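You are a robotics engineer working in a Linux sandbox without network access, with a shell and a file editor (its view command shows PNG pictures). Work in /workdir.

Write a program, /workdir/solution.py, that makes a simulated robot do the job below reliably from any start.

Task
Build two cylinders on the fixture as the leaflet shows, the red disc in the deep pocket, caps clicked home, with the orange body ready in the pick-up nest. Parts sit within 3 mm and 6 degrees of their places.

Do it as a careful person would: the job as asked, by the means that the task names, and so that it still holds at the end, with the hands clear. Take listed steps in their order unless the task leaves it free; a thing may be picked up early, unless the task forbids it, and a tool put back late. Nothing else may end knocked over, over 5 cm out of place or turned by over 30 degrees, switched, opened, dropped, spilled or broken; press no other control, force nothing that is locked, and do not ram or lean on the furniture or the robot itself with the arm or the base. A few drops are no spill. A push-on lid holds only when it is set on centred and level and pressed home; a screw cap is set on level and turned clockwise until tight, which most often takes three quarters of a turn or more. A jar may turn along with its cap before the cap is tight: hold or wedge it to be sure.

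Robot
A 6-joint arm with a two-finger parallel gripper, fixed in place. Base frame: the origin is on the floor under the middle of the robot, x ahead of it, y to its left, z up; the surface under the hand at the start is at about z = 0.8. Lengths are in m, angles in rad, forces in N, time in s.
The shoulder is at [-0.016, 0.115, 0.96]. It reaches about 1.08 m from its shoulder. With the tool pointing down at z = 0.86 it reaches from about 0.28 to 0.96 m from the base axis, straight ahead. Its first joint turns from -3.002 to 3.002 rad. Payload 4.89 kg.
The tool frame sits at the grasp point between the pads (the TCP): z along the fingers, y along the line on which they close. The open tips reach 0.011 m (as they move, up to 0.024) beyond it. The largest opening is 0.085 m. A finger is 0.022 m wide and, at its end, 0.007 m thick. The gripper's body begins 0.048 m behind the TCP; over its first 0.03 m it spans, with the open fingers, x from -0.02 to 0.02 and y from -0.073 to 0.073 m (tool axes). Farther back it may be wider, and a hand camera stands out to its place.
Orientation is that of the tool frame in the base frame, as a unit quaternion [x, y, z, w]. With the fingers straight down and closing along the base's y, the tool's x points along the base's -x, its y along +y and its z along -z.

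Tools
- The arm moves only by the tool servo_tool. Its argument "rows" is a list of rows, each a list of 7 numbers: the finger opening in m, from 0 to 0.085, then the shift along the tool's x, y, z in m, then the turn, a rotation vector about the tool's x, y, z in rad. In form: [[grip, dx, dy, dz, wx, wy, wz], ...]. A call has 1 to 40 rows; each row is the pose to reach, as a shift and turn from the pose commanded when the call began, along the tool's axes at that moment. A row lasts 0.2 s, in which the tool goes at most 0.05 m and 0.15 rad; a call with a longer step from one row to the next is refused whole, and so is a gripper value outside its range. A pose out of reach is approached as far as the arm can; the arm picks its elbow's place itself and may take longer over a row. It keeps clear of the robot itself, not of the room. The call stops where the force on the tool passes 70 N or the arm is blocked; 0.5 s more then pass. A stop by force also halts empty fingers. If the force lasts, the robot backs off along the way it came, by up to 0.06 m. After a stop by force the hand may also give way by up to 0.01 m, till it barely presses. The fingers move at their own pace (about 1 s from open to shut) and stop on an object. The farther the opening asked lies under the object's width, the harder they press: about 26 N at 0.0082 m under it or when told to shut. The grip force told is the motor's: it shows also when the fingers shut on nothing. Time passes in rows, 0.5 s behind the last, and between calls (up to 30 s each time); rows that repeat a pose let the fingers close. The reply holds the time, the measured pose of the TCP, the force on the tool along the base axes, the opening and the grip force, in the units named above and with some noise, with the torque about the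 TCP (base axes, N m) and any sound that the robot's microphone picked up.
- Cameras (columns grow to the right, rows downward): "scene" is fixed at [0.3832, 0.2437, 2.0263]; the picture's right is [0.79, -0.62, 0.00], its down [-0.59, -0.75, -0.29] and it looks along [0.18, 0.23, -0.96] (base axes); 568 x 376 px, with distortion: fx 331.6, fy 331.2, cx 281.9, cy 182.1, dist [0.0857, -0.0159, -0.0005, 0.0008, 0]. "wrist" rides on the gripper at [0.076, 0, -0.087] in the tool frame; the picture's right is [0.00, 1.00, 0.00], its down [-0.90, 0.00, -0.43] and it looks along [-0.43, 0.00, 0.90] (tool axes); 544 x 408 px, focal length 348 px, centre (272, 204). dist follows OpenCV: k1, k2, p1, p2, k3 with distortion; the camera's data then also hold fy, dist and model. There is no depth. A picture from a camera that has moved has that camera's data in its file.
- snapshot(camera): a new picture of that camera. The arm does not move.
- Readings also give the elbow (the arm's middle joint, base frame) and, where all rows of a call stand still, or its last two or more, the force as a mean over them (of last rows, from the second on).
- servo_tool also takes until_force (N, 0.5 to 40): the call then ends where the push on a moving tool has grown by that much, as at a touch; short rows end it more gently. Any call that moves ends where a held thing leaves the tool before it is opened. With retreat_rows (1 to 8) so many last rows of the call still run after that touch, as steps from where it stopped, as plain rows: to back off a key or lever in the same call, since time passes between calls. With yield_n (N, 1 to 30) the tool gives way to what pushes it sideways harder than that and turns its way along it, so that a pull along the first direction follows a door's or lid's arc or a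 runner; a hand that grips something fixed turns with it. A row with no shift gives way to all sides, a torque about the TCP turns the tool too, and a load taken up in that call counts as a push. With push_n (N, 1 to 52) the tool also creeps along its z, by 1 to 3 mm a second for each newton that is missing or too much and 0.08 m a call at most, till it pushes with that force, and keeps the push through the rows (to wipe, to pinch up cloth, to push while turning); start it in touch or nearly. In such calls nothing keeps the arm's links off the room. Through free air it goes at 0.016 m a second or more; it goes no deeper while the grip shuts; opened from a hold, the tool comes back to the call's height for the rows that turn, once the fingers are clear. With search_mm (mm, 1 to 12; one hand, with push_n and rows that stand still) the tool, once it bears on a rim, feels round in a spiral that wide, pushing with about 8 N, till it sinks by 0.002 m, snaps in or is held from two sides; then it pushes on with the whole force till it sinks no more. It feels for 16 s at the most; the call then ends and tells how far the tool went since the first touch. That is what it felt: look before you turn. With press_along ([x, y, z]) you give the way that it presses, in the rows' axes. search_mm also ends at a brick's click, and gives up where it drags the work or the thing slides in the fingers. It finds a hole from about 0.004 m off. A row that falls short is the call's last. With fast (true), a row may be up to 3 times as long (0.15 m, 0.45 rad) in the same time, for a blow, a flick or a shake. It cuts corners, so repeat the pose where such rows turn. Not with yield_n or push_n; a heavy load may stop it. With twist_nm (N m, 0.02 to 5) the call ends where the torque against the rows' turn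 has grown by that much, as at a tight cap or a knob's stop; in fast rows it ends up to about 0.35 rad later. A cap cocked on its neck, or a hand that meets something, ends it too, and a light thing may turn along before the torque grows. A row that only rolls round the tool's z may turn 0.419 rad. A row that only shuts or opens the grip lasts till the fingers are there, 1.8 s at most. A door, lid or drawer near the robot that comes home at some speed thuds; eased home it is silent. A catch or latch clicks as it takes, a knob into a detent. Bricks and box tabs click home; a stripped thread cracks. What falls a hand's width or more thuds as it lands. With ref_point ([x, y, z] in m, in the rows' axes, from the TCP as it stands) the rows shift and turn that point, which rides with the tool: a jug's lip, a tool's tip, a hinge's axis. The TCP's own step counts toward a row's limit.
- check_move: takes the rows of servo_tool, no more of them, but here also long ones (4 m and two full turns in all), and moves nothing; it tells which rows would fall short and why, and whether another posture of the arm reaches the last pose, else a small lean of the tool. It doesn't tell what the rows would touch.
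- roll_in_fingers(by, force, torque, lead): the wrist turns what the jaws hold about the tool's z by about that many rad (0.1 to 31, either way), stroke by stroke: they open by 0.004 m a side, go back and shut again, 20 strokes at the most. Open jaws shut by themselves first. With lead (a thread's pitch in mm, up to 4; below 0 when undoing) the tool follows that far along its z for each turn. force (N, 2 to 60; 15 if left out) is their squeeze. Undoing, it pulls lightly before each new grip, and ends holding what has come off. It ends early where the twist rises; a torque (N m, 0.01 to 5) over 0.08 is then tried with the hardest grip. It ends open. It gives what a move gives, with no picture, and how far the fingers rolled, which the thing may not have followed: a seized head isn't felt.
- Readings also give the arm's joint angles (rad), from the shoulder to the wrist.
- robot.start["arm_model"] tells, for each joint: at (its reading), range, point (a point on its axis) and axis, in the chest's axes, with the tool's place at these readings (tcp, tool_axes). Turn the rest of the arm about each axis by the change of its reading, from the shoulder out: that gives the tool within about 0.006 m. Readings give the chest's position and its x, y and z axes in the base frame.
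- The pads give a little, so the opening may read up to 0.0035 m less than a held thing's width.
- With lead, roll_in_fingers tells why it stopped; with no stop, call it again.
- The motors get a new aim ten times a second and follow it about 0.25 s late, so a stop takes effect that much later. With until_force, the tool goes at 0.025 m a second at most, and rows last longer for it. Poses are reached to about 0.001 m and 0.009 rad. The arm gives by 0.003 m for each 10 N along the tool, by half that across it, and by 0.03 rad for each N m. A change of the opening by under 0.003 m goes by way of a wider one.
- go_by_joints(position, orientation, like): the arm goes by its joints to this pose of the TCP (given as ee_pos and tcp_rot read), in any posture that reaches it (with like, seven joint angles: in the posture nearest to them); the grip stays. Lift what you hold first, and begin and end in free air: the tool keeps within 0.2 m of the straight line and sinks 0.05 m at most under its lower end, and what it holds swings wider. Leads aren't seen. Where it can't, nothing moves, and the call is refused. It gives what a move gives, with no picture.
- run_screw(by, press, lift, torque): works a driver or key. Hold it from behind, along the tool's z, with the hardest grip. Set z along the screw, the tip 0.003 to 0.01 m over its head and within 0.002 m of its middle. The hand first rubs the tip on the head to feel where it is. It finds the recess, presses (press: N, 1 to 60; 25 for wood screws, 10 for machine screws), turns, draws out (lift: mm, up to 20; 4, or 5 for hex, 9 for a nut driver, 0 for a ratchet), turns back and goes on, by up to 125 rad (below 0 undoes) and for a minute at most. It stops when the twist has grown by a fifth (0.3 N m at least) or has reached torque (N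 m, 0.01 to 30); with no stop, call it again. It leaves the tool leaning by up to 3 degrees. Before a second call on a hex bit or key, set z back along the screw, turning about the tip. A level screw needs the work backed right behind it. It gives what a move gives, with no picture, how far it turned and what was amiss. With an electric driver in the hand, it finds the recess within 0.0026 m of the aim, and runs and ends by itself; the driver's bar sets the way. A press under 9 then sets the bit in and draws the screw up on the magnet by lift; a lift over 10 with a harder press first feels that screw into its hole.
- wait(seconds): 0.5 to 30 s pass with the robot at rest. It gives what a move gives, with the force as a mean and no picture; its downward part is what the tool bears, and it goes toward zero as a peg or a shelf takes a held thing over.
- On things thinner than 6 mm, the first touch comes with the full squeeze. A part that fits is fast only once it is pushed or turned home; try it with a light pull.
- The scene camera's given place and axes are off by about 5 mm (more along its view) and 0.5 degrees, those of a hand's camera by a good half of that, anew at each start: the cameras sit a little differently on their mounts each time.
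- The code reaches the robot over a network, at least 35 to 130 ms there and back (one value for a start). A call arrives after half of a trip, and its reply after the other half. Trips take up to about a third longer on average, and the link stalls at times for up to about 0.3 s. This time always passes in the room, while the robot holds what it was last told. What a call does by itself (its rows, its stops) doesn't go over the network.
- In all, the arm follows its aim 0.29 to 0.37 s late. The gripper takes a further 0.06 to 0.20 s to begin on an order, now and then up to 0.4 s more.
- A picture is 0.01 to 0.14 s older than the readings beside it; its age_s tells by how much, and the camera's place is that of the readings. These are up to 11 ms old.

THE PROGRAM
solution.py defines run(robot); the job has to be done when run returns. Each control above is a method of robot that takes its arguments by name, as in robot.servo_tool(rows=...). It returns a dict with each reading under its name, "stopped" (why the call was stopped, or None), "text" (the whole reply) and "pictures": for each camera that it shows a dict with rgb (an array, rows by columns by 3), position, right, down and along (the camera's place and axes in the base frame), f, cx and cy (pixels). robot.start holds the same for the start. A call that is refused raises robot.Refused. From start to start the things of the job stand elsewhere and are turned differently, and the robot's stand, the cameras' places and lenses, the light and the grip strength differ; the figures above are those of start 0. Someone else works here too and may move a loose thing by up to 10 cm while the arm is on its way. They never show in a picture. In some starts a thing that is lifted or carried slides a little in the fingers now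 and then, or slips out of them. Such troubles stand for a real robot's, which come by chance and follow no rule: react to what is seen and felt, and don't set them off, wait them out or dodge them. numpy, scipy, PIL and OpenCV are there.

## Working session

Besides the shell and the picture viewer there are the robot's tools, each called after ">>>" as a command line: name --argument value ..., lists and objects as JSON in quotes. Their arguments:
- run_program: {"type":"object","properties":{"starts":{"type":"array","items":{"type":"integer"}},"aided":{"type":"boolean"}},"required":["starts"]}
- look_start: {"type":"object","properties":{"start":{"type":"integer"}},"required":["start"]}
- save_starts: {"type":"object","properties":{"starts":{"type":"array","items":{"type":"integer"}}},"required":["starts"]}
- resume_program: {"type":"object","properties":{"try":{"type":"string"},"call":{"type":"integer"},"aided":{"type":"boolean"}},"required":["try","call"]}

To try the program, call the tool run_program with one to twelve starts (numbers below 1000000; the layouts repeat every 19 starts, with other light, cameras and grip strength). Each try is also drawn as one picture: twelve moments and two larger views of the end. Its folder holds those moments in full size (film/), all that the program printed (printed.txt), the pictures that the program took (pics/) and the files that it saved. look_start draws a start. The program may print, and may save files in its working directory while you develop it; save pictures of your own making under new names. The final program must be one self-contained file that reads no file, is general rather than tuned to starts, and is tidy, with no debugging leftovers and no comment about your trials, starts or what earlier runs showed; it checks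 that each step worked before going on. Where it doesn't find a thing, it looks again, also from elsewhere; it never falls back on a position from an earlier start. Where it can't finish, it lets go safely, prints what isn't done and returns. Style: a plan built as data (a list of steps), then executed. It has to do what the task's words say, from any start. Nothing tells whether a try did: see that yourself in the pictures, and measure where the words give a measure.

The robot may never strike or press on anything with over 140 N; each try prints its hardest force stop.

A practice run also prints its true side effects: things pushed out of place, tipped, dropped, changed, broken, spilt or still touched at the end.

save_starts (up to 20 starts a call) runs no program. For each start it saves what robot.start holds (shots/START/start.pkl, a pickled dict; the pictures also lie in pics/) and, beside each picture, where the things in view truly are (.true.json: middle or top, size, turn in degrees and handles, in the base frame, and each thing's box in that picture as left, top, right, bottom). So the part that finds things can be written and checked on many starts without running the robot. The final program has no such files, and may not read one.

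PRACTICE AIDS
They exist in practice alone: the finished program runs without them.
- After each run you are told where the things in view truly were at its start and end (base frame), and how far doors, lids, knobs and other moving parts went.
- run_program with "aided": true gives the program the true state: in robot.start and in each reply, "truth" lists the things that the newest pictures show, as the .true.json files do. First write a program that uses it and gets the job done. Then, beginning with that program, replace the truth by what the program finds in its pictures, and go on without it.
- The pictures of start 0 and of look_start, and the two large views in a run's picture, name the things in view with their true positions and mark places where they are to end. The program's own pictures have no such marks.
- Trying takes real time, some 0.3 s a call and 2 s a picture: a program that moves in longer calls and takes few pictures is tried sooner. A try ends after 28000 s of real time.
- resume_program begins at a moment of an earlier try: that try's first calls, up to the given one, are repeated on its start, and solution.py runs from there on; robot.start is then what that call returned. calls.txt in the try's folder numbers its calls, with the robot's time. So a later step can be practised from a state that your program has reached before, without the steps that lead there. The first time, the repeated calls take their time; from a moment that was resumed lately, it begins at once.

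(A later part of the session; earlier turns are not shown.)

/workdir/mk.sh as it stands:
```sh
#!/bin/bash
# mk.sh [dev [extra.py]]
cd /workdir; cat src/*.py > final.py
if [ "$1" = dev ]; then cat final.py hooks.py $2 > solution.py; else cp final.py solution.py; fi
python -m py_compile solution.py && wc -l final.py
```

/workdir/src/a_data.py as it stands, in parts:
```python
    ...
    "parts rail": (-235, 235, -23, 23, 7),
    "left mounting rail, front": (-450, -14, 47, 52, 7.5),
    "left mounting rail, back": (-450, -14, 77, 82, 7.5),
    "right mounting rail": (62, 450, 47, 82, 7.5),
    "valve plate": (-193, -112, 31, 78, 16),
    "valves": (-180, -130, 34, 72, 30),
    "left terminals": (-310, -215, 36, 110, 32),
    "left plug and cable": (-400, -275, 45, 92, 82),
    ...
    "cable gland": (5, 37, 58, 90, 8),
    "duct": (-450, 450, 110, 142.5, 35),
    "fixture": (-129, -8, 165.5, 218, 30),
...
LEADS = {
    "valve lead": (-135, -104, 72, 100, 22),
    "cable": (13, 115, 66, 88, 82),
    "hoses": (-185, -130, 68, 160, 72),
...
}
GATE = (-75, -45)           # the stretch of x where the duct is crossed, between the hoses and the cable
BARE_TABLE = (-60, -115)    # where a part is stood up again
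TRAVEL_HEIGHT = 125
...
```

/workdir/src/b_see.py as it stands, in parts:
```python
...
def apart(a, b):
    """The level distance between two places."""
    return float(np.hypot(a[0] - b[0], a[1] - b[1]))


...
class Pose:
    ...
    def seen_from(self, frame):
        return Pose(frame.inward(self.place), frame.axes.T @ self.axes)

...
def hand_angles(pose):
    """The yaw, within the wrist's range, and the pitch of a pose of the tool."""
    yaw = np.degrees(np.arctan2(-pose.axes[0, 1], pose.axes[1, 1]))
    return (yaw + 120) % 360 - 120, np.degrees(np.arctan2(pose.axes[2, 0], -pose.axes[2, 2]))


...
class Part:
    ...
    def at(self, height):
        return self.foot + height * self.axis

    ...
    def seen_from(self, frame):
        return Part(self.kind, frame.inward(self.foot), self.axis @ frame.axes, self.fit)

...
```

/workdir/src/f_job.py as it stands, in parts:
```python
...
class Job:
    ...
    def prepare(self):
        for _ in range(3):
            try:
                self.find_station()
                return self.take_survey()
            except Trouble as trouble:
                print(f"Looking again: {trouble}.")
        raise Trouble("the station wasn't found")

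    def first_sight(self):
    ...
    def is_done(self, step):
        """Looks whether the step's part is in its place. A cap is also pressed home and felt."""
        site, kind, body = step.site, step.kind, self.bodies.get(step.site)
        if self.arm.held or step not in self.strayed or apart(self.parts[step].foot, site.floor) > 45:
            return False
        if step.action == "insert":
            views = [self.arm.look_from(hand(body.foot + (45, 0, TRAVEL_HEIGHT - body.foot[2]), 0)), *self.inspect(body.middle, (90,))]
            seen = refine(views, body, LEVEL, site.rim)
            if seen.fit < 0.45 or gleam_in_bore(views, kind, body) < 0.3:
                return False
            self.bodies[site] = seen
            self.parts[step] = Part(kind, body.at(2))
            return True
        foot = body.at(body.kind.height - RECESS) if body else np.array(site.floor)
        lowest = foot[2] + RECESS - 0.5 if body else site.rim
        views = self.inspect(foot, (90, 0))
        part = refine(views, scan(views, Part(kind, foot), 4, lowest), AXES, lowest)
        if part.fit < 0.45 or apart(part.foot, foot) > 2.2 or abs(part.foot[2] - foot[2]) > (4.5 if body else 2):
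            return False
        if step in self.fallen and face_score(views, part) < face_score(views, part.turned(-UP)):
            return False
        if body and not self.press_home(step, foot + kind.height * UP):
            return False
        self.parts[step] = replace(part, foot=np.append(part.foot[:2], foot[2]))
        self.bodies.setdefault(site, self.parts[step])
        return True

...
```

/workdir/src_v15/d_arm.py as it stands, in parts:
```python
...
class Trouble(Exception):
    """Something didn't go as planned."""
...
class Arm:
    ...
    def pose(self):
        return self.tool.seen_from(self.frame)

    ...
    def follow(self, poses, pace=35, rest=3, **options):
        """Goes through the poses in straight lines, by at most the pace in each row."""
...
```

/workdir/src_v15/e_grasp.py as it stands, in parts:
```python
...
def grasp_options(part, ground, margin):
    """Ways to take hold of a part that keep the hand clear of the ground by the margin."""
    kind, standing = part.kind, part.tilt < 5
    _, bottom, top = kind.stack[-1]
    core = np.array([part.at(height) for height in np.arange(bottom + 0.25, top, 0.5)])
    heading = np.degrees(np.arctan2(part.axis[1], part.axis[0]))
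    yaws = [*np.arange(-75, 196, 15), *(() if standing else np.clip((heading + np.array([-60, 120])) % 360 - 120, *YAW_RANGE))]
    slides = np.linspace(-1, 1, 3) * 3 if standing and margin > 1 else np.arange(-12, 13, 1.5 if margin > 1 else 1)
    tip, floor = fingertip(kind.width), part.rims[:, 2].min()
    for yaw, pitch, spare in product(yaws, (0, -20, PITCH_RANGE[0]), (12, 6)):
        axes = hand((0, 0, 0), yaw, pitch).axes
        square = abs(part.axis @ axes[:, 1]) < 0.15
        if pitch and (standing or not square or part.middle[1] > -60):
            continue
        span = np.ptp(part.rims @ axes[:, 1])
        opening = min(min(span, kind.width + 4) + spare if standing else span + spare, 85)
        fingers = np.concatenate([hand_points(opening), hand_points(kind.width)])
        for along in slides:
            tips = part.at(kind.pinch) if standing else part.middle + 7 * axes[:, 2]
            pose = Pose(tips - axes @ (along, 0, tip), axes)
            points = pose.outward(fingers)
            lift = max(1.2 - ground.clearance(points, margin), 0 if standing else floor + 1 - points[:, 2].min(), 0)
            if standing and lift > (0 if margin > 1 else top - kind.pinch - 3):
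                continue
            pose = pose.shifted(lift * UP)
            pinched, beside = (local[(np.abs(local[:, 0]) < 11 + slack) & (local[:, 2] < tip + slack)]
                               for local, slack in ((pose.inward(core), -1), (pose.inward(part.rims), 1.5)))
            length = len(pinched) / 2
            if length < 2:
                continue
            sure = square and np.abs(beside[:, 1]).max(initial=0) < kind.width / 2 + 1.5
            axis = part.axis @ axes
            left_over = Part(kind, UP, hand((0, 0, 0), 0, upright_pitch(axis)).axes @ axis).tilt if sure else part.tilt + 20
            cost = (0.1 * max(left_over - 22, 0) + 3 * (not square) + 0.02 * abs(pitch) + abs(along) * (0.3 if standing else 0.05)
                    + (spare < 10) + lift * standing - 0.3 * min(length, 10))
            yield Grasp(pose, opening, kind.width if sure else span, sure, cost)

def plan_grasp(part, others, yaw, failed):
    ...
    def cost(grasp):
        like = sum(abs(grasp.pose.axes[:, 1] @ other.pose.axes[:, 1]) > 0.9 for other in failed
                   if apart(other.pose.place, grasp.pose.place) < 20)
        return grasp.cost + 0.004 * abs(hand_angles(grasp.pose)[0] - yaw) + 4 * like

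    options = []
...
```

```bash
cd /workdir; ls; ls -t tries 2>/dev/null | head -20; cat dv.py; cat hooks.py; cat lab.py; cat lab1.py; cat drops.py; cat tr.sh
```

```text
__pycache__
a.txt
b.txt
ba.py
collect.py
dev.py
drops.py
dv.py
exp.py
explib.py
final.py
hooks.py
lab.py
lab1.py
lg.py
mk.sh
mont.py
o.png
pics
runs
shots
solution.py
springs.pkl
src
src_v15
start0
sv.py
t1.py
t10.py
t11.py
t12.py
t13.py
t14.py
t15.py
t16.py
t17.py
t18.py
t19.py
t2.py
t20.py
t21.py
t22.py
t23.py
t24.py
t25.py
t26.py
t27.py
t28.py
t29.py
t3.py
t30.py
t31.py
t32.py
t33.py
t34.py
t35.py
t36.py
t37.py
t38.py
t39.py
t4.py
t5.py
t6.py
t7.py
t8.py
t9.py
tmp
tr.sh
import glob,pickle,time,sys
exec(''.join(open(f).read() for f in sorted(glob.glob('/workdir/src/*.py'))))
from lg import sheet
np.set_printoptions(suppress=True,precision=2,linewidth=200)
KN={'red disc part':RED,'green practice body':GREEN,'orange practice body':ORANGE,'wide white piston':WHITE,'narrow brass piston':BRASS,'copper spring':SPRING,'yellow practice cap':CAP}
class Log:
    def __init__(s,d):
        s.L=pickle.load(open(f'/workdir/runs/{d}/log.pkl','rb')); s.by={l['n']:l for l in s.L}; s.frame=Pose(*s.L[-1]['frame']); s.mount=s.L[-1]['mount']; s.c={}
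    def __getitem__(s,n):
        if n not in s.c:
            l=s.by[n]; p=dict(l['pic']); p['rgb']=cv2.imdecode(p['png'],1)
            v=View(p,s.frame,s.mount,Pose(*l['tool']),l['width']) if l['cam']=='wrist' else View(p,s.frame); v.raw=p['rgb']; v.n=n; v.tag=l['tag']
            v.truth=[(KN[t['name']],s.frame.inward(np.array(t['centre'])*1000),t) for t in l['truth'] if t['name'] in KN]; s.c[n]=v
        return s.c[n]
    def between(s,a,b): return [s[n] for n in s.by if a<=n<=b]
    def before(s,n,k): return [s[m] for m in s.by if m<=n][-k:] if False else [s[m] for m in [m for m in s.by if m<=n][-k:]]
def draw(v,parts,k=2,crop=None):
    im=cv2.resize(v.raw,None,fx=k,fy=k,interpolation=cv2.INTER_CUBIC)
    for p in parts:
        E_=part_edges(v,p); P,o=E_.points,E_.outline
        for q,oo in zip(v.pixels(P),o): cv2.circle(im,tuple(((q+.5)*k*16-8).astype(int)),12,(0,255,255) if oo else (255,0,255),-1,cv2.LINE_AA,4)
    if crop is not None:
        c=(v.pixels(np.array(crop[0],float))*k).astype(int); h=crop[1]*k
        im=cv2.copyMakeBorder(im,h,h,h,h,cv2.BORDER_CONSTANT)[max(c[1],0):c[1]+2*h,max(c[0],0):c[0]+2*h]
    return im


# ======== dev hooks
import pickle as _pk, time as _tm, traceback as _tb, sys as _sys
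np.set_printoptions(suppress=True, precision=1, linewidth=200)
_L=[]; _T=open('trace.txt','w',buffering=1); _n=[0]; _truth=[None]
_KN={'red disc part':RED,'green practice body':GREEN,'orange practice body':ORANGE,'wide white piston':WHITE,'narrow brass piston':BRASS,'copper spring':SPRING,'yellow practice cap':CAP}
def _w(*a): print(_n[0],*a,file=_T)
_print=print
def print(*a,**k):
    if 'file' in k: return _print(*a,**k)
    _w('>>>',*a)
    if not str(a[0]).startswith('Done'): _print(*a)
def _f(x):
    if isinstance(x,Part): return f"<{x.kind.name[:6]} {np.round(x.foot,2).tolist()} ax {np.round(x.axis,2).tolist() if x.tilt>.01 else ''} fit {x.fit:.2f}>"
    if isinstance(x,Grasp): return f"<grasp {x.pose.place} {np.round(hand_angles(x.pose))} op {x.opening:.0f} w {x.width:.0f} sure {x.sure} cost {x.cost:.1f}>"
    if isinstance(x,Pose): return f"<pose {x.place} {np.degrees(np.arctan2(x.axes[1,0],x.axes[0,0])):.2f}>"
    if isinstance(x,(tuple,list)): return '['+' '.join(map(_f,x))+']'
    if isinstance(x,float): return f'{x:.2f}'
    if isinstance(x,View): return 'V'
    return str(x)
def _wrap(o,name):
    g=getattr(o,name) if o else globals()[name]
    def h(*a,**k):
        t=_tm.process_time(); r=g(*a,**k); t=_tm.process_time()-t; _w('   ',name,'->',_f(r),f'({t:.0f}s)' if t>2 else ''); return r
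    setattr(o,name,h) if o else globals().__setitem__(name,h)
for _k in ('calibrate','fit_outline','plan_grasp','gleam_in_bore','fit_any_pose','likely_places','match_station'): _wrap(None,_k)
for _k in ('locate','examine','press_home'): _wrap(Job,_k)
_sh=Job.sight_held
def _sight(s):
    b=s.arm.held; _sh(s)
    if s.arm.held is not b: _w('    slid',_f(b),_f(s.arm.held))
Job.sight_held=_sight
_pf=Job.perform
def _perform(s,step):
    try: return _pf(s,step)
    except Exception: _w(_tb.format_exc()); raise
Job.perform=_perform
_pp=Job.prepare
def _prepare(s):
    try: return _pp(s)
    except Exception: _w(_tb.format_exc()); raise
Job.prepare=_prepare
def _callers(): return '/'.join([f.name for f in _tb.extract_stack() if f.name not in('h','run','_run','perform','attempt','<genexpr>','<listcomp>','follow','_send','_look','_callers','<module>','_refine','_perform','_prepare','_sight')][-3:])
_s0=Arm.send
def _send(s,poses,**k):
    _n[0]+=1
    try: return _s0(s,poses,**k)
    finally:
        r=s.reading; c=_callers()
        if 'look_from' not in c and 'rise' not in c or r['stopped']:
            _w(c,'t',r['time_s'],s.pose.place,np.round(hand_angles(s.pose),1),'foot %s'%s.pose.outward(s.held.foot) if s.held else '','F',np.array(r.get('mean force') or r['contact_force']),'w %.1f'%s.width,(r['stopped'] or '')[:30],[l for l in r['text'].split('\n') if 'heard' in l] or '')
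Arm.send=_send
def _look(s,camera='wrist'):
    _n[0]+=1; r=s.robot.snapshot(camera=camera); p=r['pictures'][camera]; c=_callers()
    v=View(p,s.frame,s.mount,s.tool,s.width) if camera=='wrist' else View(p,s.frame)
    q=dict(p); rgb=q.pop('rgb'); q['png']=cv2.imencode('.jpg',rgb,[cv2.IMWRITE_JPEG_QUALITY,97,cv2.IMWRITE_JPEG_SAMPLING_FACTOR,0x111111])[1]
    T=r.get('truth') or []; T=T['things'] if isinstance(T,dict) else T
    _L.append(dict(n=_n[0],tag=c,cam=camera,pic=q,tool=(s.tool.place,s.tool.axes),width=s.width,frame=(s.frame.place,s.frame.axes),mount=s.mount,truth=T))
    near=[(apart(s.frame.inward(1000*np.array(t['centre'])),s.pose.place),i,t) for i,t in enumerate(T) if t['name'] in _KN]
    _w('look',c,s.pose.place,*[f"| {t['name'][:8]} {s.frame.inward(1000*np.array(t['centre']))} t{t.get('tilt')}"+(f" inhand {s.tool.inward(1000*np.array(t['centre']))}" if s.held else '') for d,i,t in sorted(near) if d<(15 if s.held else 50)])
    return v
Arm.look=_look
_r0=refine
def _refine(*a,**k):
    r=_r0(*a,**k)
    if 'calibrate' not in _callers(): _w('    refine',_f(r))
    return r
refine=_refine
_run=run
def run(robot):
    try: _run(robot)
    except Exception: _print(_tb.format_exc()[-900:]); _w(_tb.format_exc())
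    finally: _pk.dump(_L,open('log.pkl','wb'))

# ---- practice only: let go of one part on purpose again and again, to exercise the recovery
_rng=np.random.default_rng(); _count={}; _armed=[None]; _in=[False]
_b0=Job.bring
def _bring(s,step,goal,rim):
    if _count.get(step,0)<_N(step): _count[step]=_count.get(step,0)+1; _armed[0]=step
    try: return _b0(s,step,goal,rim)
    finally: _armed[0]=None
Job.bring=_bring
_g0=Arm.go
def _go(s,*poses,pace=35):
    if not _armed[0] or not s.held: return _g0(s,*poses,pace=pace)
    step=_armed[0]; _armed[0]=None
    corners=[np.append(p.place,hand_angles(p)) for p in (s.aim,*poses)]; path=[]
    for a,b in zip(corners,corners[1:]):
        n=int(max(np.linalg.norm(b[:3]-a[:3])/pace,np.abs(b[3:]-a[3:]).sum()/7))+1
        path+=[hand(v[:3],*v[3:]) for v in np.linspace(a,b,n+1)[1:]]
    last=_count[step]==_N(step)
    ok=[i for i,p in enumerate(path[:-1]) if _WHERE(p.place,last)]
    if not ok: return _g0(s,*poses,pace=pace)
    k=int(_rng.choice(ok)); path=(path+path[-1:]*4)[:k+4]
    rows=[[0 if i<k else min(s.width+14,85)/1000,*(q.place/1000),*Rotation.from_matrix(q.axes).as_rotvec()] for i,q in enumerate(p.seen_from(s.aim) for p in path)]
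    _n[0]+=1; s.reading=s.robot.servo_tool(rows=np.array(rows).tolist()); s.told=s.frame.carrying(path[-1]) if not s.reading['stopped'] else s.tool; s.held=None
    _w('DROP at',path[k].place,s.reading['stopped'])
    raise Slip(f'DROP {step.kind.name} at {path[k].place}')
Arm.go=_go
_at=Job.attempt; _since=[0,None]
def _attempt(s,step):
    key=(step,_count.get(step,0))
    _since[:]=[_since[0]+1 if _since[1]==key else 0,key]
    if _since[0]>=8: raise RuntimeError('gave up')
    return _at(s,step)
Job.attempt=_attempt
_pf2=Job.perform
def _perform2(s,step):
    if not _RUN(step): return True
    try: _pf2(s,step)
    except RuntimeError:
        print('FAILED',step)
        if s.arm.held: s.lay_down(step,True)
    return True
Job.perform=_perform2
ATTEMPTS=60
_RUN=lambda step: step.kind in (RED,GREEN,SPRING,BRASS)
_N=lambda step: 3 if step.kind in (SPRING,BRASS) else 0
_WHERE=lambda p,last: 140<p[1]<170 if last else (15<p[1]<130 or _rng.random()<.25)

# ---- practice only: let go of the part on purpose somewhere on its way, to exercise the recovery
_rng=np.random.default_rng(); _dropped=set(); _armed=[None]
_DROP=lambda step: True
_c0=Job.carry
def _carry(s,step,goal,yaw):
    if step not in _dropped and _DROP(step) and step.kind is not RED: _dropped.add(step); _armed[0]=step
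    return _c0(s,step,goal,yaw)
Job.carry=_carry
_g0=Arm.go
def _go(s,*poses,pace=35):
    if not _armed[0] or not s.held: return _g0(s,*poses,pace=pace)
    step=_armed[0]; _armed[0]=None
    corners=[np.append(p.place,hand_angles(p)) for p in (s.aim,*poses)]; path=[]
    for a,b in zip(corners,corners[1:]):
        n=int(max(np.linalg.norm(b[:3]-a[:3])/pace,np.abs(b[3:]-a[3:]).sum()/7))+1
        path+=[hand(v[:3],*v[3:]) for v in np.linspace(a,b,n+1)[1:]]
    ok=[i for i,p in enumerate(path) if p.place[1]>10 or _rng.random()<.3]
    k=int(_rng.choice(ok[:-1])); path=(path+path[-1:]*4)[:k+4]
    rows=[[0 if i<k else min(s.width+14,85)/1000,*(q.place/1000),*Rotation.from_matrix(q.axes).as_rotvec()] for i,q in enumerate(p.seen_from(s.aim) for p in path)]
    _n[0]+=1; s.reading=s.robot.servo_tool(rows=np.array(rows).tolist()); s.told=s.frame.carrying(path[-1]) if not s.reading['stopped'] else s.tool; s.held=None
    _w('DROP at',path[k].place,s.reading['stopped'])
    raise Slip(f'DROP {step.kind.name} at {path[k].place}')
Arm.go=_go
_pf2=Job.perform; _skip=set()
def _perform2(s,step):
    if step.site in _skip: return True
    if not _pf2(s,step):
        print('FAILED',step)
        if s.arm.held: s.lay_down(step,True)
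        if step.action=='seat': _skip.add(step.site)
    return True
Job.perform=_perform2
ATTEMPTS=7
#!/bin/bash
# tr.sh run from to [pattern to drop]
awk -v a=$2 -v b=$3 '$1>=a && $1<=b' runs/$1/trace.txt | grep -v "look_from\|take_survey\|${4:-settle}" | sed 's/_run_code\///; s/_run_module_as_main\///; s/  */ /g; s/stopped in row/STOP/' | cut -c1-170
```

View /workdir/o.png

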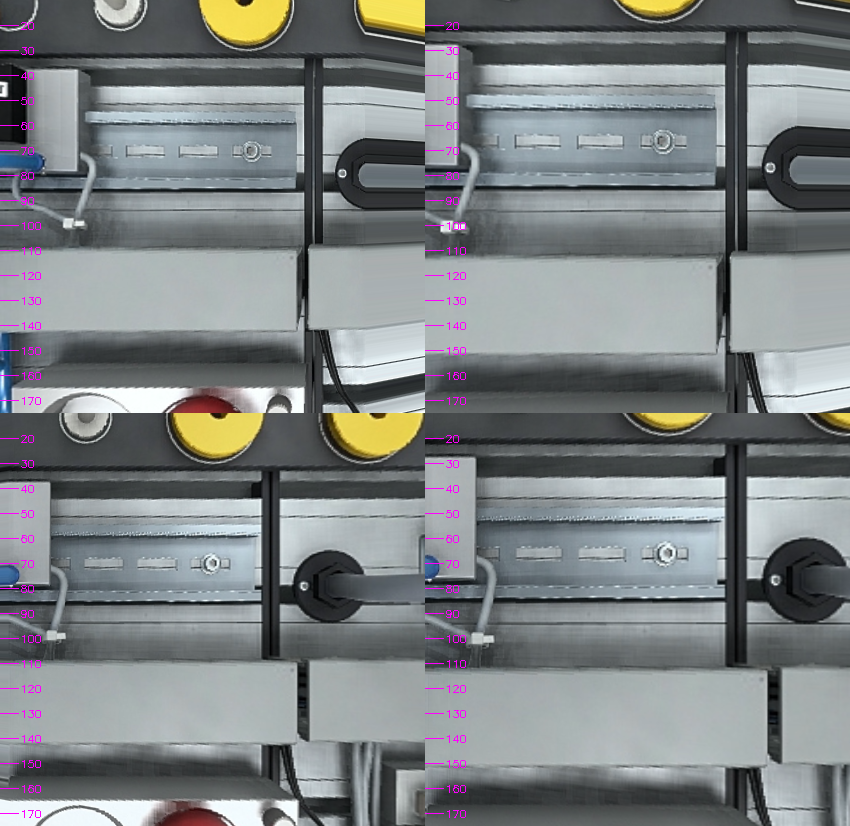

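```bash
cd /workdir; rm -rf src_v17; cp -r src src_v17
python - <<'E'
import re
def sub(f,a,b,n=1):
    s=open(f).read(); assert s.count(a)==n,(f,a,s.count(a)); open(f,'w').write(s.replace(a,b))
sub('src/a_data.py','"duct": (-450, 450, 110, 142.5, 35)','"duct": (-450, 450, 109, 142.5, 35)')
sub('src/a_data.py','    "valve lead": (-135, -104, 72, 100, 22),\n','')
sub('src/a_data.py','    "left terminals"','    "valve lead": (-135, -102, 72, 102, 20),\n    "left terminals"')
sub('src/a_data.py','(-450, -14, 47, 52, 7.5)','(-450, -14, 47, 52, 8)')
sub('src/a_data.py','(-450, -14, 77, 82, 7.5)','(-450, -14, 77, 82, 8)')
sub('src/a_data.py','(62, 450, 47, 82, 7.5)','(62, 450, 47, 82, 8)')
sub('src/e_grasp.py','''    _, bottom, top = kind.stack[-1]
    core = np.array([part.at(height) for height in np.arange(bottom + 0.25, top, 0.5)])
''','''    core = np.array([part.at(height) for height in np.arange(0.25 + standing * kind.stack[-1][1], kind.height, 0.5)])
''')
sub('src/e_grasp.py','top - kind.pinch - 3','kind.height - kind.pinch - 3')
sub('src/e_grasp.py','if length < 2:','if length < 1.5:')
sub('src/e_grasp.py','''        like = sum(abs(grasp.pose.axes[:, 1] @ other.pose.axes[:, 1]) > 0.9 for other in failed
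                   if apart(other.pose.place, grasp.pose.place) < 20)
        return grasp.cost + 0.004 * abs(hand_angles(grasp.pose)[0] - yaw) + 4 * like
''','''        gaps = np.array([apart(other.pose.place, grasp.pose.place) for other in failed
                         if abs(grasp.pose.axes[:, 1] @ other.pose.axes[:, 1]) > 0.98])
        return grasp.cost + 0.004 * abs(hand_angles(grasp.pose)[0] - yaw) + 2 * np.sum(gaps < 20) + 4 * np.sum(gaps < 1.8)
''')
sub('src/d_arm.py','''        for _ in range(3):
            miss = self.pose.seen_from(poses[-1])
            if np.linalg.norm(miss.place) < 6 and Rotation.from_matrix(miss.axes).magnitude() < 0.025:
                return
            self.told = self.tool
            self.follow(poses[-1:], 15)
        raise Trouble("a pose is out of reach")
''','''        for allowed in (1, 1, 1, 3):
            miss = self.pose.seen_from(poses[-1])
            if np.linalg.norm(miss.place) < 6 * allowed and Rotation.from_matrix(miss.axes).magnitude() < 0.025 * allowed:
                return
            self.told = self.tool
            self.follow(poses[-1:], 15)
        raise Trouble("a pose is out of reach")
''')
sub('src/f_job.py','body.foot + (45, 0, TRAVEL_HEIGHT','body.foot + (47, -14, TRAVEL_HEIGHT')
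E
cat t16.py; cat t17.py; cat t33.py; grep -l "isn't where" runs/*/trace.txt; grep -H "isn't where" runs/0{08,09,10,11,12,13,14}*/trace.txt | cut -c1-150
```

```text
from dv import *
import sys
from collections import Counter
g=Ground((HARDWARE|LEADS).values(),[])
H=lambda P: np.array([-g.clearance(np.array([[*q[:2],0.]]),0) for q in np.atleast_2d(P)])
def lying(k,xy,head,tilt):
    p=Part(k,np.array([*xy,0.])).turned(turn(UP,head)@turn((0,1,0),tilt)@UP); p=replace(p,foot=p.foot+np.append(xy-p.middle[:2],0))
    h=H(p.rims); z=H(p.middle)[0]
    if (h!=z).any(): return None
    return replace(p,foot=p.foot+(z-p.rims[:,2].min())*UP)
rng=np.random.default_rng(0)
for k,tl in ((BRASS,102),(WHITE,108),(SPRING,90),(BRASS,0),(SPRING,0)):
  for name,(a,b) in dict(front=(23,47),din=(52,77),trench=(82,110),gap=(143,166)).items():
    c=Counter(); n=0; t=time.time()
    for _ in range(400):
        xy=np.array([rng.uniform(-90,-30),rng.uniform(a,b)]); hd=rng.uniform(0,360); p=lying(k,xy,hd,tl)
        if p is None: continue
        n+=1
        try: q=plan_grasp(p,[],0,[]); c[('sure' if q.sure else 'rough')+'/%d'%(q.cost//5*5)]+=1
        except Trouble: c['none']+=1; last=(xy,round(hd))
        if n>=8: break
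    print(k.name,tl,name,dict(c),last if c['none'] else '',round((time.time()-t)/max(n,1),1))
from dv import *
for s in PLAN:
    others=[Part(o.kind,np.array(o.home,float)) for o in PLAN if o is not s]; t=time.time()
    p=Part(s.kind,np.array(s.home,float)); q=plan_grasp(p,others,s.site.yaw,[])
    above = 8 - Ground(boxes_around(p.middle), [p, *others]).clearance(q.pose.outward(hand_points(q.opening)), 12)
    print(s,q.pose.place,np.round(hand_angles(q.pose)),q.opening,q.width,q.sure,round(q.cost,1),'above',round(above,1),round(time.time()-t,1))
def lying(k,xy,z,head,tilt):
    p=Part(k,np.array([*xy,0.])).turned(turn(UP,head)@turn((0,1,0),tilt)@UP); return replace(p,foot=p.foot+(z-p.rims[:,2].min())*UP)
for k,xy,z,h,tl in ((WHITE,(-60,-115),0,180,110),(WHITE,(-60,-115),0,30,110),(WHITE,(-60,-115),0,-60,110),(SPRING,(-60,-115),0,-60,90),(CAP,(-60,-115),0,0,180),(CAP,(-60,64),7.5,0,180),(CAP,(-60,154),0,90,90),(CAP,(-60,96),0,90,60),(GREEN,(-60,-115),0,170,90),(GREEN,(-60,-115),0,170,180),(GREEN,(-60,90),4,170,90),(GREEN,(-60,90),4,90,30),(WHITE,(-60,-115),0,0,180)):
    p=lying(k,xy,z,h,tl); t=time.time()
    try:
        q=plan_grasp(p,[],0,[]); a=p.axis@q.pose.axes
        above = 8 - Ground(boxes_around(p.middle), [p]).clearance(q.pose.outward(hand_points(q.opening)), 12)
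        print(k.name,xy,h,tl,'->',q.pose.inward(p.middle),np.round(hand_angles(q.pose)),round(q.opening),round(q.width),q.sure,round(q.cost,1),'pitch',round(upright_pitch(a)),'above',round(above),round(time.time()-t,1))
    except Trouble as e: print(e)
exec(open('dv.py').read())
from multiprocessing import Pool
import os,re
cv2.setNumThreads(1)
def job(run):
    L=Log(run); tr=open(f'runs/{run}/trace.txt').read(); out=[]
    # gleam for both kinds at every check, and empty bores
    for n,b,f,g in re.findall(r'^(\d+)\s+refine <(red di|green ) \[(.*?)\].*\n\d+\s+gleam_in_bore -> ([\d.]+)',tr,re.M):
        n=int(n); kind=RED if b[0]=='r' else GREEN; body=Part(kind,np.array(eval(f))); vs=L.before(n,2)
        out.append(f"{b[0]} {g}: "+'/'.join(f"{gleam_in_bore(vs,k,body):.2f}" for k in (WHITE if kind is RED else BRASS,SPRING)))
    em=[]
    for n,b,f in re.findall(r'^(\d+)\s+refine <(red di|green ) \[(.*?)\].*\n\d+ >>> Done: (?:red|green)',tr,re.M):
        n=int(n); kind=RED if b[0]=='r' else GREEN; body=Part(kind,np.array(eval(f))); vs=L.before(n,2)
        em.append('/'.join(f"{gleam_in_bore(vs,k,body):.2f}" for k in (WHITE if kind is RED else BRASS,SPRING)))
    fits=[]
    for n,k,f,fit in re.findall(r'^(\d+)\s+refine <(.{6}) \[(.*?)\] ax  fit ([\d.]+)>\n\d+\s+locate',tr,re.M):
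        kind=[x for x in KN.values() if x.name[:6]==k][0]; old=Part(kind,np.array(eval(f))); vs=L.before(int(n),2)
        if kind is RED or 'examine' in vs[0].tag: continue
        p=refine(vs,scan(vs,replace(old,foot=np.append(old.foot[:2]+(2.3,-1.4),7)),8),AXES)
        fits.append(f"{k[0]}{p.fit-float(fit):+.2f},{apart(p.foot,old.foot):.1f}")
    return run[4:]+' '+' '.join(out)+' empty '+' '.join(em)+'\n    '+' '.join(fits)
with Pool(2) as P: print('\n'.join(P.map(job,[r for r in sorted(os.listdir('runs')) if r[:3] in sys.argv[1:]],1)))
runs/013_start0/trace.txt
runs/017_start21/trace.txt
runs/013_start0/trace.txt:348 >>> The copper spring isn't where it was.grep: runs/008*/trace.txt: No such file or directory
grep: runs/009*/trace.txt: No such file or directory
grep: runs/010*/trace.txt: No such file or directory
grep: runs/011*/trace.txt: No such file or directory
grep: runs/012*/trace.txt: No such file or directory
```

```bash
cd /workdir; time python t33.py 014 015 2>&1 | tail -40
```

```text
start1  empty 0.00/0.00 0.17/0.00
    w-0.07,0.2 c+0.00,0.0 y-0.00,0.0 g-0.01,0.0 n-0.00,0.0 c-0.00,0.1 y-0.00,0.0 o+0.00,0.0
start2  empty 0.00/0.00 0.00/0.00
    w-0.04,0.0 c+0.01,0.0 y-0.00,0.0 g-0.01,0.0 n+0.00,0.0 c+0.02,0.1 y+0.00,0.0 o-0.00,0.1
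start3  empty 0.00/0.00 0.03/0.00
    w-0.04,0.2 c+0.01,0.0 y-0.01,0.1 g-0.00,0.1 n-0.00,0.1 c-0.00,0.1 y+0.00,0.0 o-0.00,0.0
start4  empty 0.00/0.00 0.07/0.00
    w+0.03,0.2 c-0.00,0.1 y-0.00,0.0 g-0.01,0.0 n-0.00,0.0 c+0.01,0.0 y+0.00,0.0 o-0.00,0.0
start6  empty 0.00/0.00 0.00/0.00
    w-0.01,0.2 c-0.00,0.1 y-0.00,0.0 g-0.01,0.0 n-0.00,0.1 c-0.00,0.1 y+0.00,0.0 o-0.01,0.0
start7  empty 0.00/0.00 0.03/0.00
    w-0.03,0.3 c-0.00,0.1 y+0.00,0.0 g+0.00,0.0 n-0.00,0.0 c-0.00,0.1 y-0.01,0.0 o-0.00,0.0
start8  empty 0.00/0.00 0.04/0.00
    w+0.01,0.2 c+0.02,0.0 y+0.00,0.0 g-0.01,0.0 n+0.01,0.1 c-0.00,0.1 y+0.00,0.0 o+0.00,0.1
start9  empty 0.00/0.00 0.07/0.00
    w-0.00,0.1 c+0.03,0.1 y+0.00,0.0 g-0.00,0.1 n-0.02,0.0 c+0.01,0.1 y+0.00,0.0 o-0.00,0.0
start10 r 0.00: 0.00/0.00 r 0.00: 0.00/0.00 r 0.44: 0.00/0.48 g 0.75: 0.77/0.05 g 0.56: 0.89/0.60 empty 0.00/0.00 0.00/0.00
    w-0.02,0.1 c+0.00,0.0 y+0.00,0.0 g-0.00,0.1 n-0.00,0.0 c+0.00,0.1 y-0.00,0.0 o-0.00,0.0
start11 r 0.90: 0.81/0.05 r 0.01: 0.81/0.02 empty 0.00/0.00
    w+0.07,0.1 c+0.03,0.1
start13 r 0.00: 0.00/0.00 r 0.00: 0.00/0.00 r 0.43: 0.00/0.46 empty 0.00/0.00
    w+0.02,0.3 c+0.00,0.1 y+0.01,0.0 g-0.01,0.0
start15 r 0.00: 0.00/0.00 r 0.00: 0.00/0.00 r 0.45: 0.00/0.48 g 0.00: 0.00/0.00 g 0.74: 0.75/-0.00 g 0.03: 0.76/0.03 g 0.49: 0.89/0.50 empty 0.00/0.00 0.00/0.00
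    w-0.04,0.1 c+0.01,0.0 y-0.00,0.0 g-0.01,0.1 n-0.00,0.1 c+0.02,0.0 y-0.00,0.0 o-0.00,0.0
real	0m8.489s
user	0m13.596s
sys	0m1.166s
```

```bash
cd /workdir; ./tr.sh 013_start0 335 420 "settle\|travel/_go" | head -50; python t17.py; python t16.py
```

```text
335 gleam_in_bore -> 0.60 
335 is_done -> True 
335 >>> Done: narrow brass piston to the shallow pocket.
339 refine <copper [142.1, -0.8, 6.8] ax fit 0.99>
339 locate -> <copper [142.1, -0.8, 7.0] ax fit 0.99> 
339 plan_grasp -> <grasp [142.1 -0.8 40.6] [0. 0.] op 27 w 15 sure True cost -3.0> 
340 pick/travel/go t 630.2 [143.4 0.6 61. ] [ 0.2 -0. ] F [ 0.1 0.2 -0.1] w 27.6 
343 look pick/confirm [142.5 -0.5 60.1] | copper s [95.9 -5.3 13.1] t0
343 >>> Trouble: the copper spring is no longer under the hand.
348 refine <copper [136.1, -11.0, 4.6] ax fit 0.00>
348 >>> The copper spring isn't where it was.
363 likely_places -> [[92.1 -2.8 12. ] [92.1 -6.8 44. ] [68.1 -6.8 64. ]] 
369 likely_places -> [[96.1 -4.8 2. ] [96.1 -4.8 32. ]] 
369 fit_any_pose -> <copper [95.54, -4.99, 6.56] ax fit 0.97> 
369 refine <copper [95.44, -4.99, 6.66] ax fit 0.98>
369 examine -> <copper [95.44, -4.99, 6.66] ax fit 0.98> 
369 locate -> <copper [95.44, -4.99, 6.66] ax fit 0.98> 
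369 plan_grasp -> <grasp [95.4 -5. 40.3] [0. 0.] op 27 w 15 sure True cost -3.0> 
370 pick/travel/go t 685.3 [ 96.1 -3.4 125.4] [27.7 0. ] F [ 0.5 0. -0.6] w 27.8 
371 pick/travel/go t 687.8 [96.6 -4.5 60.5] [0.5 0. ] F [ 0.5 0.3 -0.3] w 27.8 
374 look pick/confirm [95.4 -4.4 60.5] | copper s [95.9 -5.3 13.1] t0
375 pick/lower/shift t 693.1 [95.5 -4.6 40.5] [0.5 0. ] F [-0.1 0. -0.2] w 27.8 
376 pick/grip t 695.0 [95.5 -4.6 40.7] [0.5 0. ] F [-0.2 -0.1 0.3] w 15.7 
376 sight_held -> <copper [0.06, -0.0, 34.08] ax [0.0, 0.0, -1.0] fit 0.98> 
377 bring/carry/shift t 697.1 [94.8 -4.7 95.4] [0.5 0. ] foot [94.7 -4.7 61.4] F [ 0.1 -0.1 0.3] w 15.7 
378 bring/carry/go t 701.8 [-50.4 193.8 93.8] [0.5 0. ] foot [-50.5 193.8 59.8] F [-0.1 0.2 -0.1] w 15.7 
378 sight_held -> <copper [0.06, -0.0, 34.08] ax [0.0, 0.0, -1.0] fit 0.98> 
379 insert/bring/go t 703.3 [-50.3 193.6 95.2] [0.5 0. ] foot [-50.3 193.6 61.2] F [ 0.1 -0.2 0.1] w 15.7 
381 enter/lower/shift t 707.0 [-50.1 192. 85. ] [0.5 0. ] foot [-50.1 192. 51. ] F [-0.1 -0.2 0.3] w 15.7 
382 enter/lower/shift t 709.5 [-50.3 191.7 78.2] [0.5 0. ] foot [-50.4 191.7 44.2] F [-0.2 -0.1 -0.1] w 15.7 
383 let_go/release/grip t 711.4 [-50.3 191.7 78.2] [0.5 0. ] F [ 0.1 0.1 -0.2] w 24.1 
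388 gleam_in_bore -> 0.50 
388 is_done -> True 
388 >>> Done: copper spring to the shallow pocket.
392 refine <yellow [34.2, -0.5, 7.0] ax fit 0.85>
392 locate -> <yellow [34.2, -0.5, 7.0] ax fit 0.85> 
392 plan_grasp -> <grasp [34.2 -0.5 34. ] [-45. 0.] op 52 w 40 sure True cost -1.1> 
393 pick/travel/go t 729.4 [35.2 0.4 44.4] [-44.6 -0.1] F [ 0.1 -0.1 -0.4] w 51.9 
395 look pick/confirm [33.9 -0.7 44.5] | yellow p [34.4 -0.2 11.1] t0
396 pick/lower/shift t 732.8 [35.2 -0.3 34.4] [-44.5 -0.1] F [ 0. -0.1 -0.1] w 51.9 
398 pick/grip t 736.1 [33.9 -0.5 34.4] [-44.5 -0.1] F [-0.1 -0.3 0.1] w 39.7 
399 look sight_held [33.9 -0.5 34.4] | yellow p [34.4 -0.2 12.1] t1 inhand [-0.1 0.6 22.3]
399 sight_held -> <yellow [-2.09, 0.0, 29.39] ax [0.03, -0.0, -1.0] fit 3.88> 
400 bring/carry/shift t 738.5 [34.1 -0.5 88.2] [-44.5 -0.1] foot [34.2 -0.7 60.8] F [-0.1 -0.1 -0.1] w 39.7 
401 bring/carry/go t 742.6 [-50. 192.6 88.1] [ 0.3 -0.1] foot [-49.8 192.5 60.7] F [0. 0.2 0.1] w 39.7 
402 look close/bring/sight_held [-50. 192.6 88.1] | green pr [-50. 192.3 39.1] t0 inhand [ 0.1 -0.1 49. ] | yellow p [-50. 192.3 65.1] t1 inhand [ 0. -0.2 23. ]
402 sight_held -> <yellow [-1.56, 0.0, 29.24] ax [0.02, 0.0, -1.0] fit 3.80> 
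403 close/bring/go t 744.4 [-50.9 192.5 89. ] [ 0.3 -0.1] foot [-50.7 192.4 61.6] F [-0.1 -0.1 -0.1] w 39.7 
404 enter/lower/shift t 746.5 [-51. 192.6 83.3] [ 0.3 -0.1] foot [-50.9 192.4 55.9] F [-0. -0. 0.1] w 39.7 
410 enter/lower/shift t 756.1 [-50.8 192.5 77.3] [ 0.3 -0.1] foot [-50.7 192.4 49.9] F [-0.6 -0.7 6.5] w 39.7 STOP 11: the force o 
red disc to the deep pocket [-50.5  191.7   67.53] [0. 0.] 51.9413160236748 40 True -1.8 above 13.2 0.1
wide white piston to the deep pocket [-93.     0.    42.02] [0. 0.] 24 8 True -2.1 above 15.9 0.1
copper spring to the deep pocket [-143.     0.    40.6] [0. 0.] 27.4 15.4 True -3.0 above 18.6 0.1
yellow cap to the deep pocket [-35.     0.    34.03] [0. 0.] 51.94131602367481 40 True -1.0 above 10.7 0.1
green body to the shallow pocket [-201.      0.     41.53] [0. 0.] 51.94131602367481 40 True -3.0 above 19.2 0.1
narrow brass piston to the shallow pocket [93.    0.   42.02] [0. 0.] 24 8 True -2.1 above 15.9 0.1
copper spring to the shallow pocket [143.    0.   40.6] [0. 0.] 27.4 15.4 True -3.0 above 18.6 0.1
yellow cap to the shallow pocket [35.    0.   34.03] [-45.   0.] 51.96331376470071 40 True -1.0 above 10.7 0.1
orange body to the pick-up nest [201.     0.    42.53] [-45.   0.] 51.96331376470073 40 True -3.0 above 18.2 0.1
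wide white piston (-60, -115) 180 110 -> [-10.5    0.    18.04] [0. 0.] 32 8 True -0.4 pitch 70 above 26 0.2
wide white piston (-60, -115) 30 110 -> [10.5  -0.   18.04] [30.  0.] 32 8 True 2.6 pitch -40 above 26 0.5
wide white piston (-60, -115) -60 110 -> [-10.5    0.    18.04] [120.   0.] 32 8 True -0.4 pitch 70 above 26 0.2
copper spring (-60, -115) -60 90 -> [ 0.   0.  17.6] [120.   0.] 27 15 True -3.0 pitch 70 above 22 0.2
yellow cap (-60, -115) 0 180 -> [ 8.51  0.   20.31] [  0. -40.] 52 40 True 4.0 pitch 70 above 14 1.6
yellow cap (-60, 64) 0 180 -> [ 0.    0.   19.73] [0. 0.] 52 40 True 6.9 pitch 70 above 24 0.8
yellow cap (-60, 154) 90 90 -> [ 0.    0.   15.53] [90.  0.] 52 40 True 9.1 pitch -40 above 33 0.5
yellow cap (-60, 96) 90 60 -> [-1.5   0.   15.53] [90.  0.] 52 40 True -2.6 pitch -40 above 33 0.1
green body (-60, -115) 170 90 -> [ 0.    0.   15.53] [-10.   0.] 52 40 True -3.0 pitch 70 above 33 0.2
green body (-60, -115) 170 180 -> [ 0.73  0.   16.4 ] [  0. -40.] 52 40 True 2.6 pitch 70 above 30 1.4
green body (-60, 90) 170 90 -> [ 0.    0.   15.53] [90.  0.] 44 32 False 8.8 pitch -40 above 35 0.5
green body (-60, 90) 90 30 -> [ 0.    0.   15.53] [-85.   0.] 53 40 True -3.0 pitch 30 above 34 0.1
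wide white piston (-60, -115) 0 180 -> [ 0.    0.   17.02] [0. 0.] 32 20 False 14.8 pitch 70 above 24 2.5
narrow brass piston 102 front {'rough/15': 5, 'sure/15': 1, 'sure/10': 2}  0.7
narrow brass piston 102 din {'rough/15': 6, 'sure/10': 1, 'sure/5': 1}  0.7
narrow brass piston 102 trench {'rough/15': 6, 'none': 2} (array([-84.44,  98.21]), 71) 0.8
narrow brass piston 102 gap {'rough/15': 8}  0.7
wide white piston 108 front {'rough/10': 6, 'sure/10': 1, 'rough/5': 1}  0.6
wide white piston 108 din {'rough/15': 6, 'sure/15': 1, 'rough/20': 1}  0.7
wide white piston 108 trench {'sure/15': 1, 'rough/15': 5, 'rough/10': 1, 'none': 1} (array([-87.51,  97.48]), 66) 0.7
wide white piston 108 gap {'rough/15': 8}  0.8
copper spring 90 front {'rough/15': 6, 'sure/10': 1, 'sure/5': 1}  0.7
copper spring 90 din {'sure/0': 2, 'rough/10': 3, 'sure/10': 1, 'rough/15': 1, 'rough/20': 1}  0.7
copper spring 90 trench {'sure/5': 1, 'rough/10': 3, 'sure/10': 2, 'none': 2} (array([-85.08,  98.44]), 1) 0.8
copper spring 90 gap {'rough/15': 7, 'sure/5': 1}  0.7
narrow brass piston 0 front {'sure/-5': 8}  0.1
narrow brass piston 0 din {'sure/-5': 8}  0.1
narrow brass piston 0 trench {'sure/-5': 4, 'sure/0': 4}  0.1
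narrow brass piston 0 gap {'sure/5': 8}  0.4
copper spring 0 front {'sure/-5': 8}  0.1
copper spring 0 din {'sure/-5': 8}  0.1
copper spring 0 trench {'sure/0': 3, 'sure/5': 1, 'sure/-5': 3, 'sure/10': 1}  0.2
copper spring 0 gap {'sure/5': 8}  0.4
```

```bash
cd /workdir; sed -i 's/^GATE = (-75, -45)  /GATE = (-65, -45)  /' src/a_data.py; grep -n "^GATE" src/a_data.py; ./mk.sh dev "lab.py lab1.py"
```

```text
141:GATE = (-65, -45)           # the stretch of x where the duct is crossed, between the hoses and the cable
1383 final.py
```

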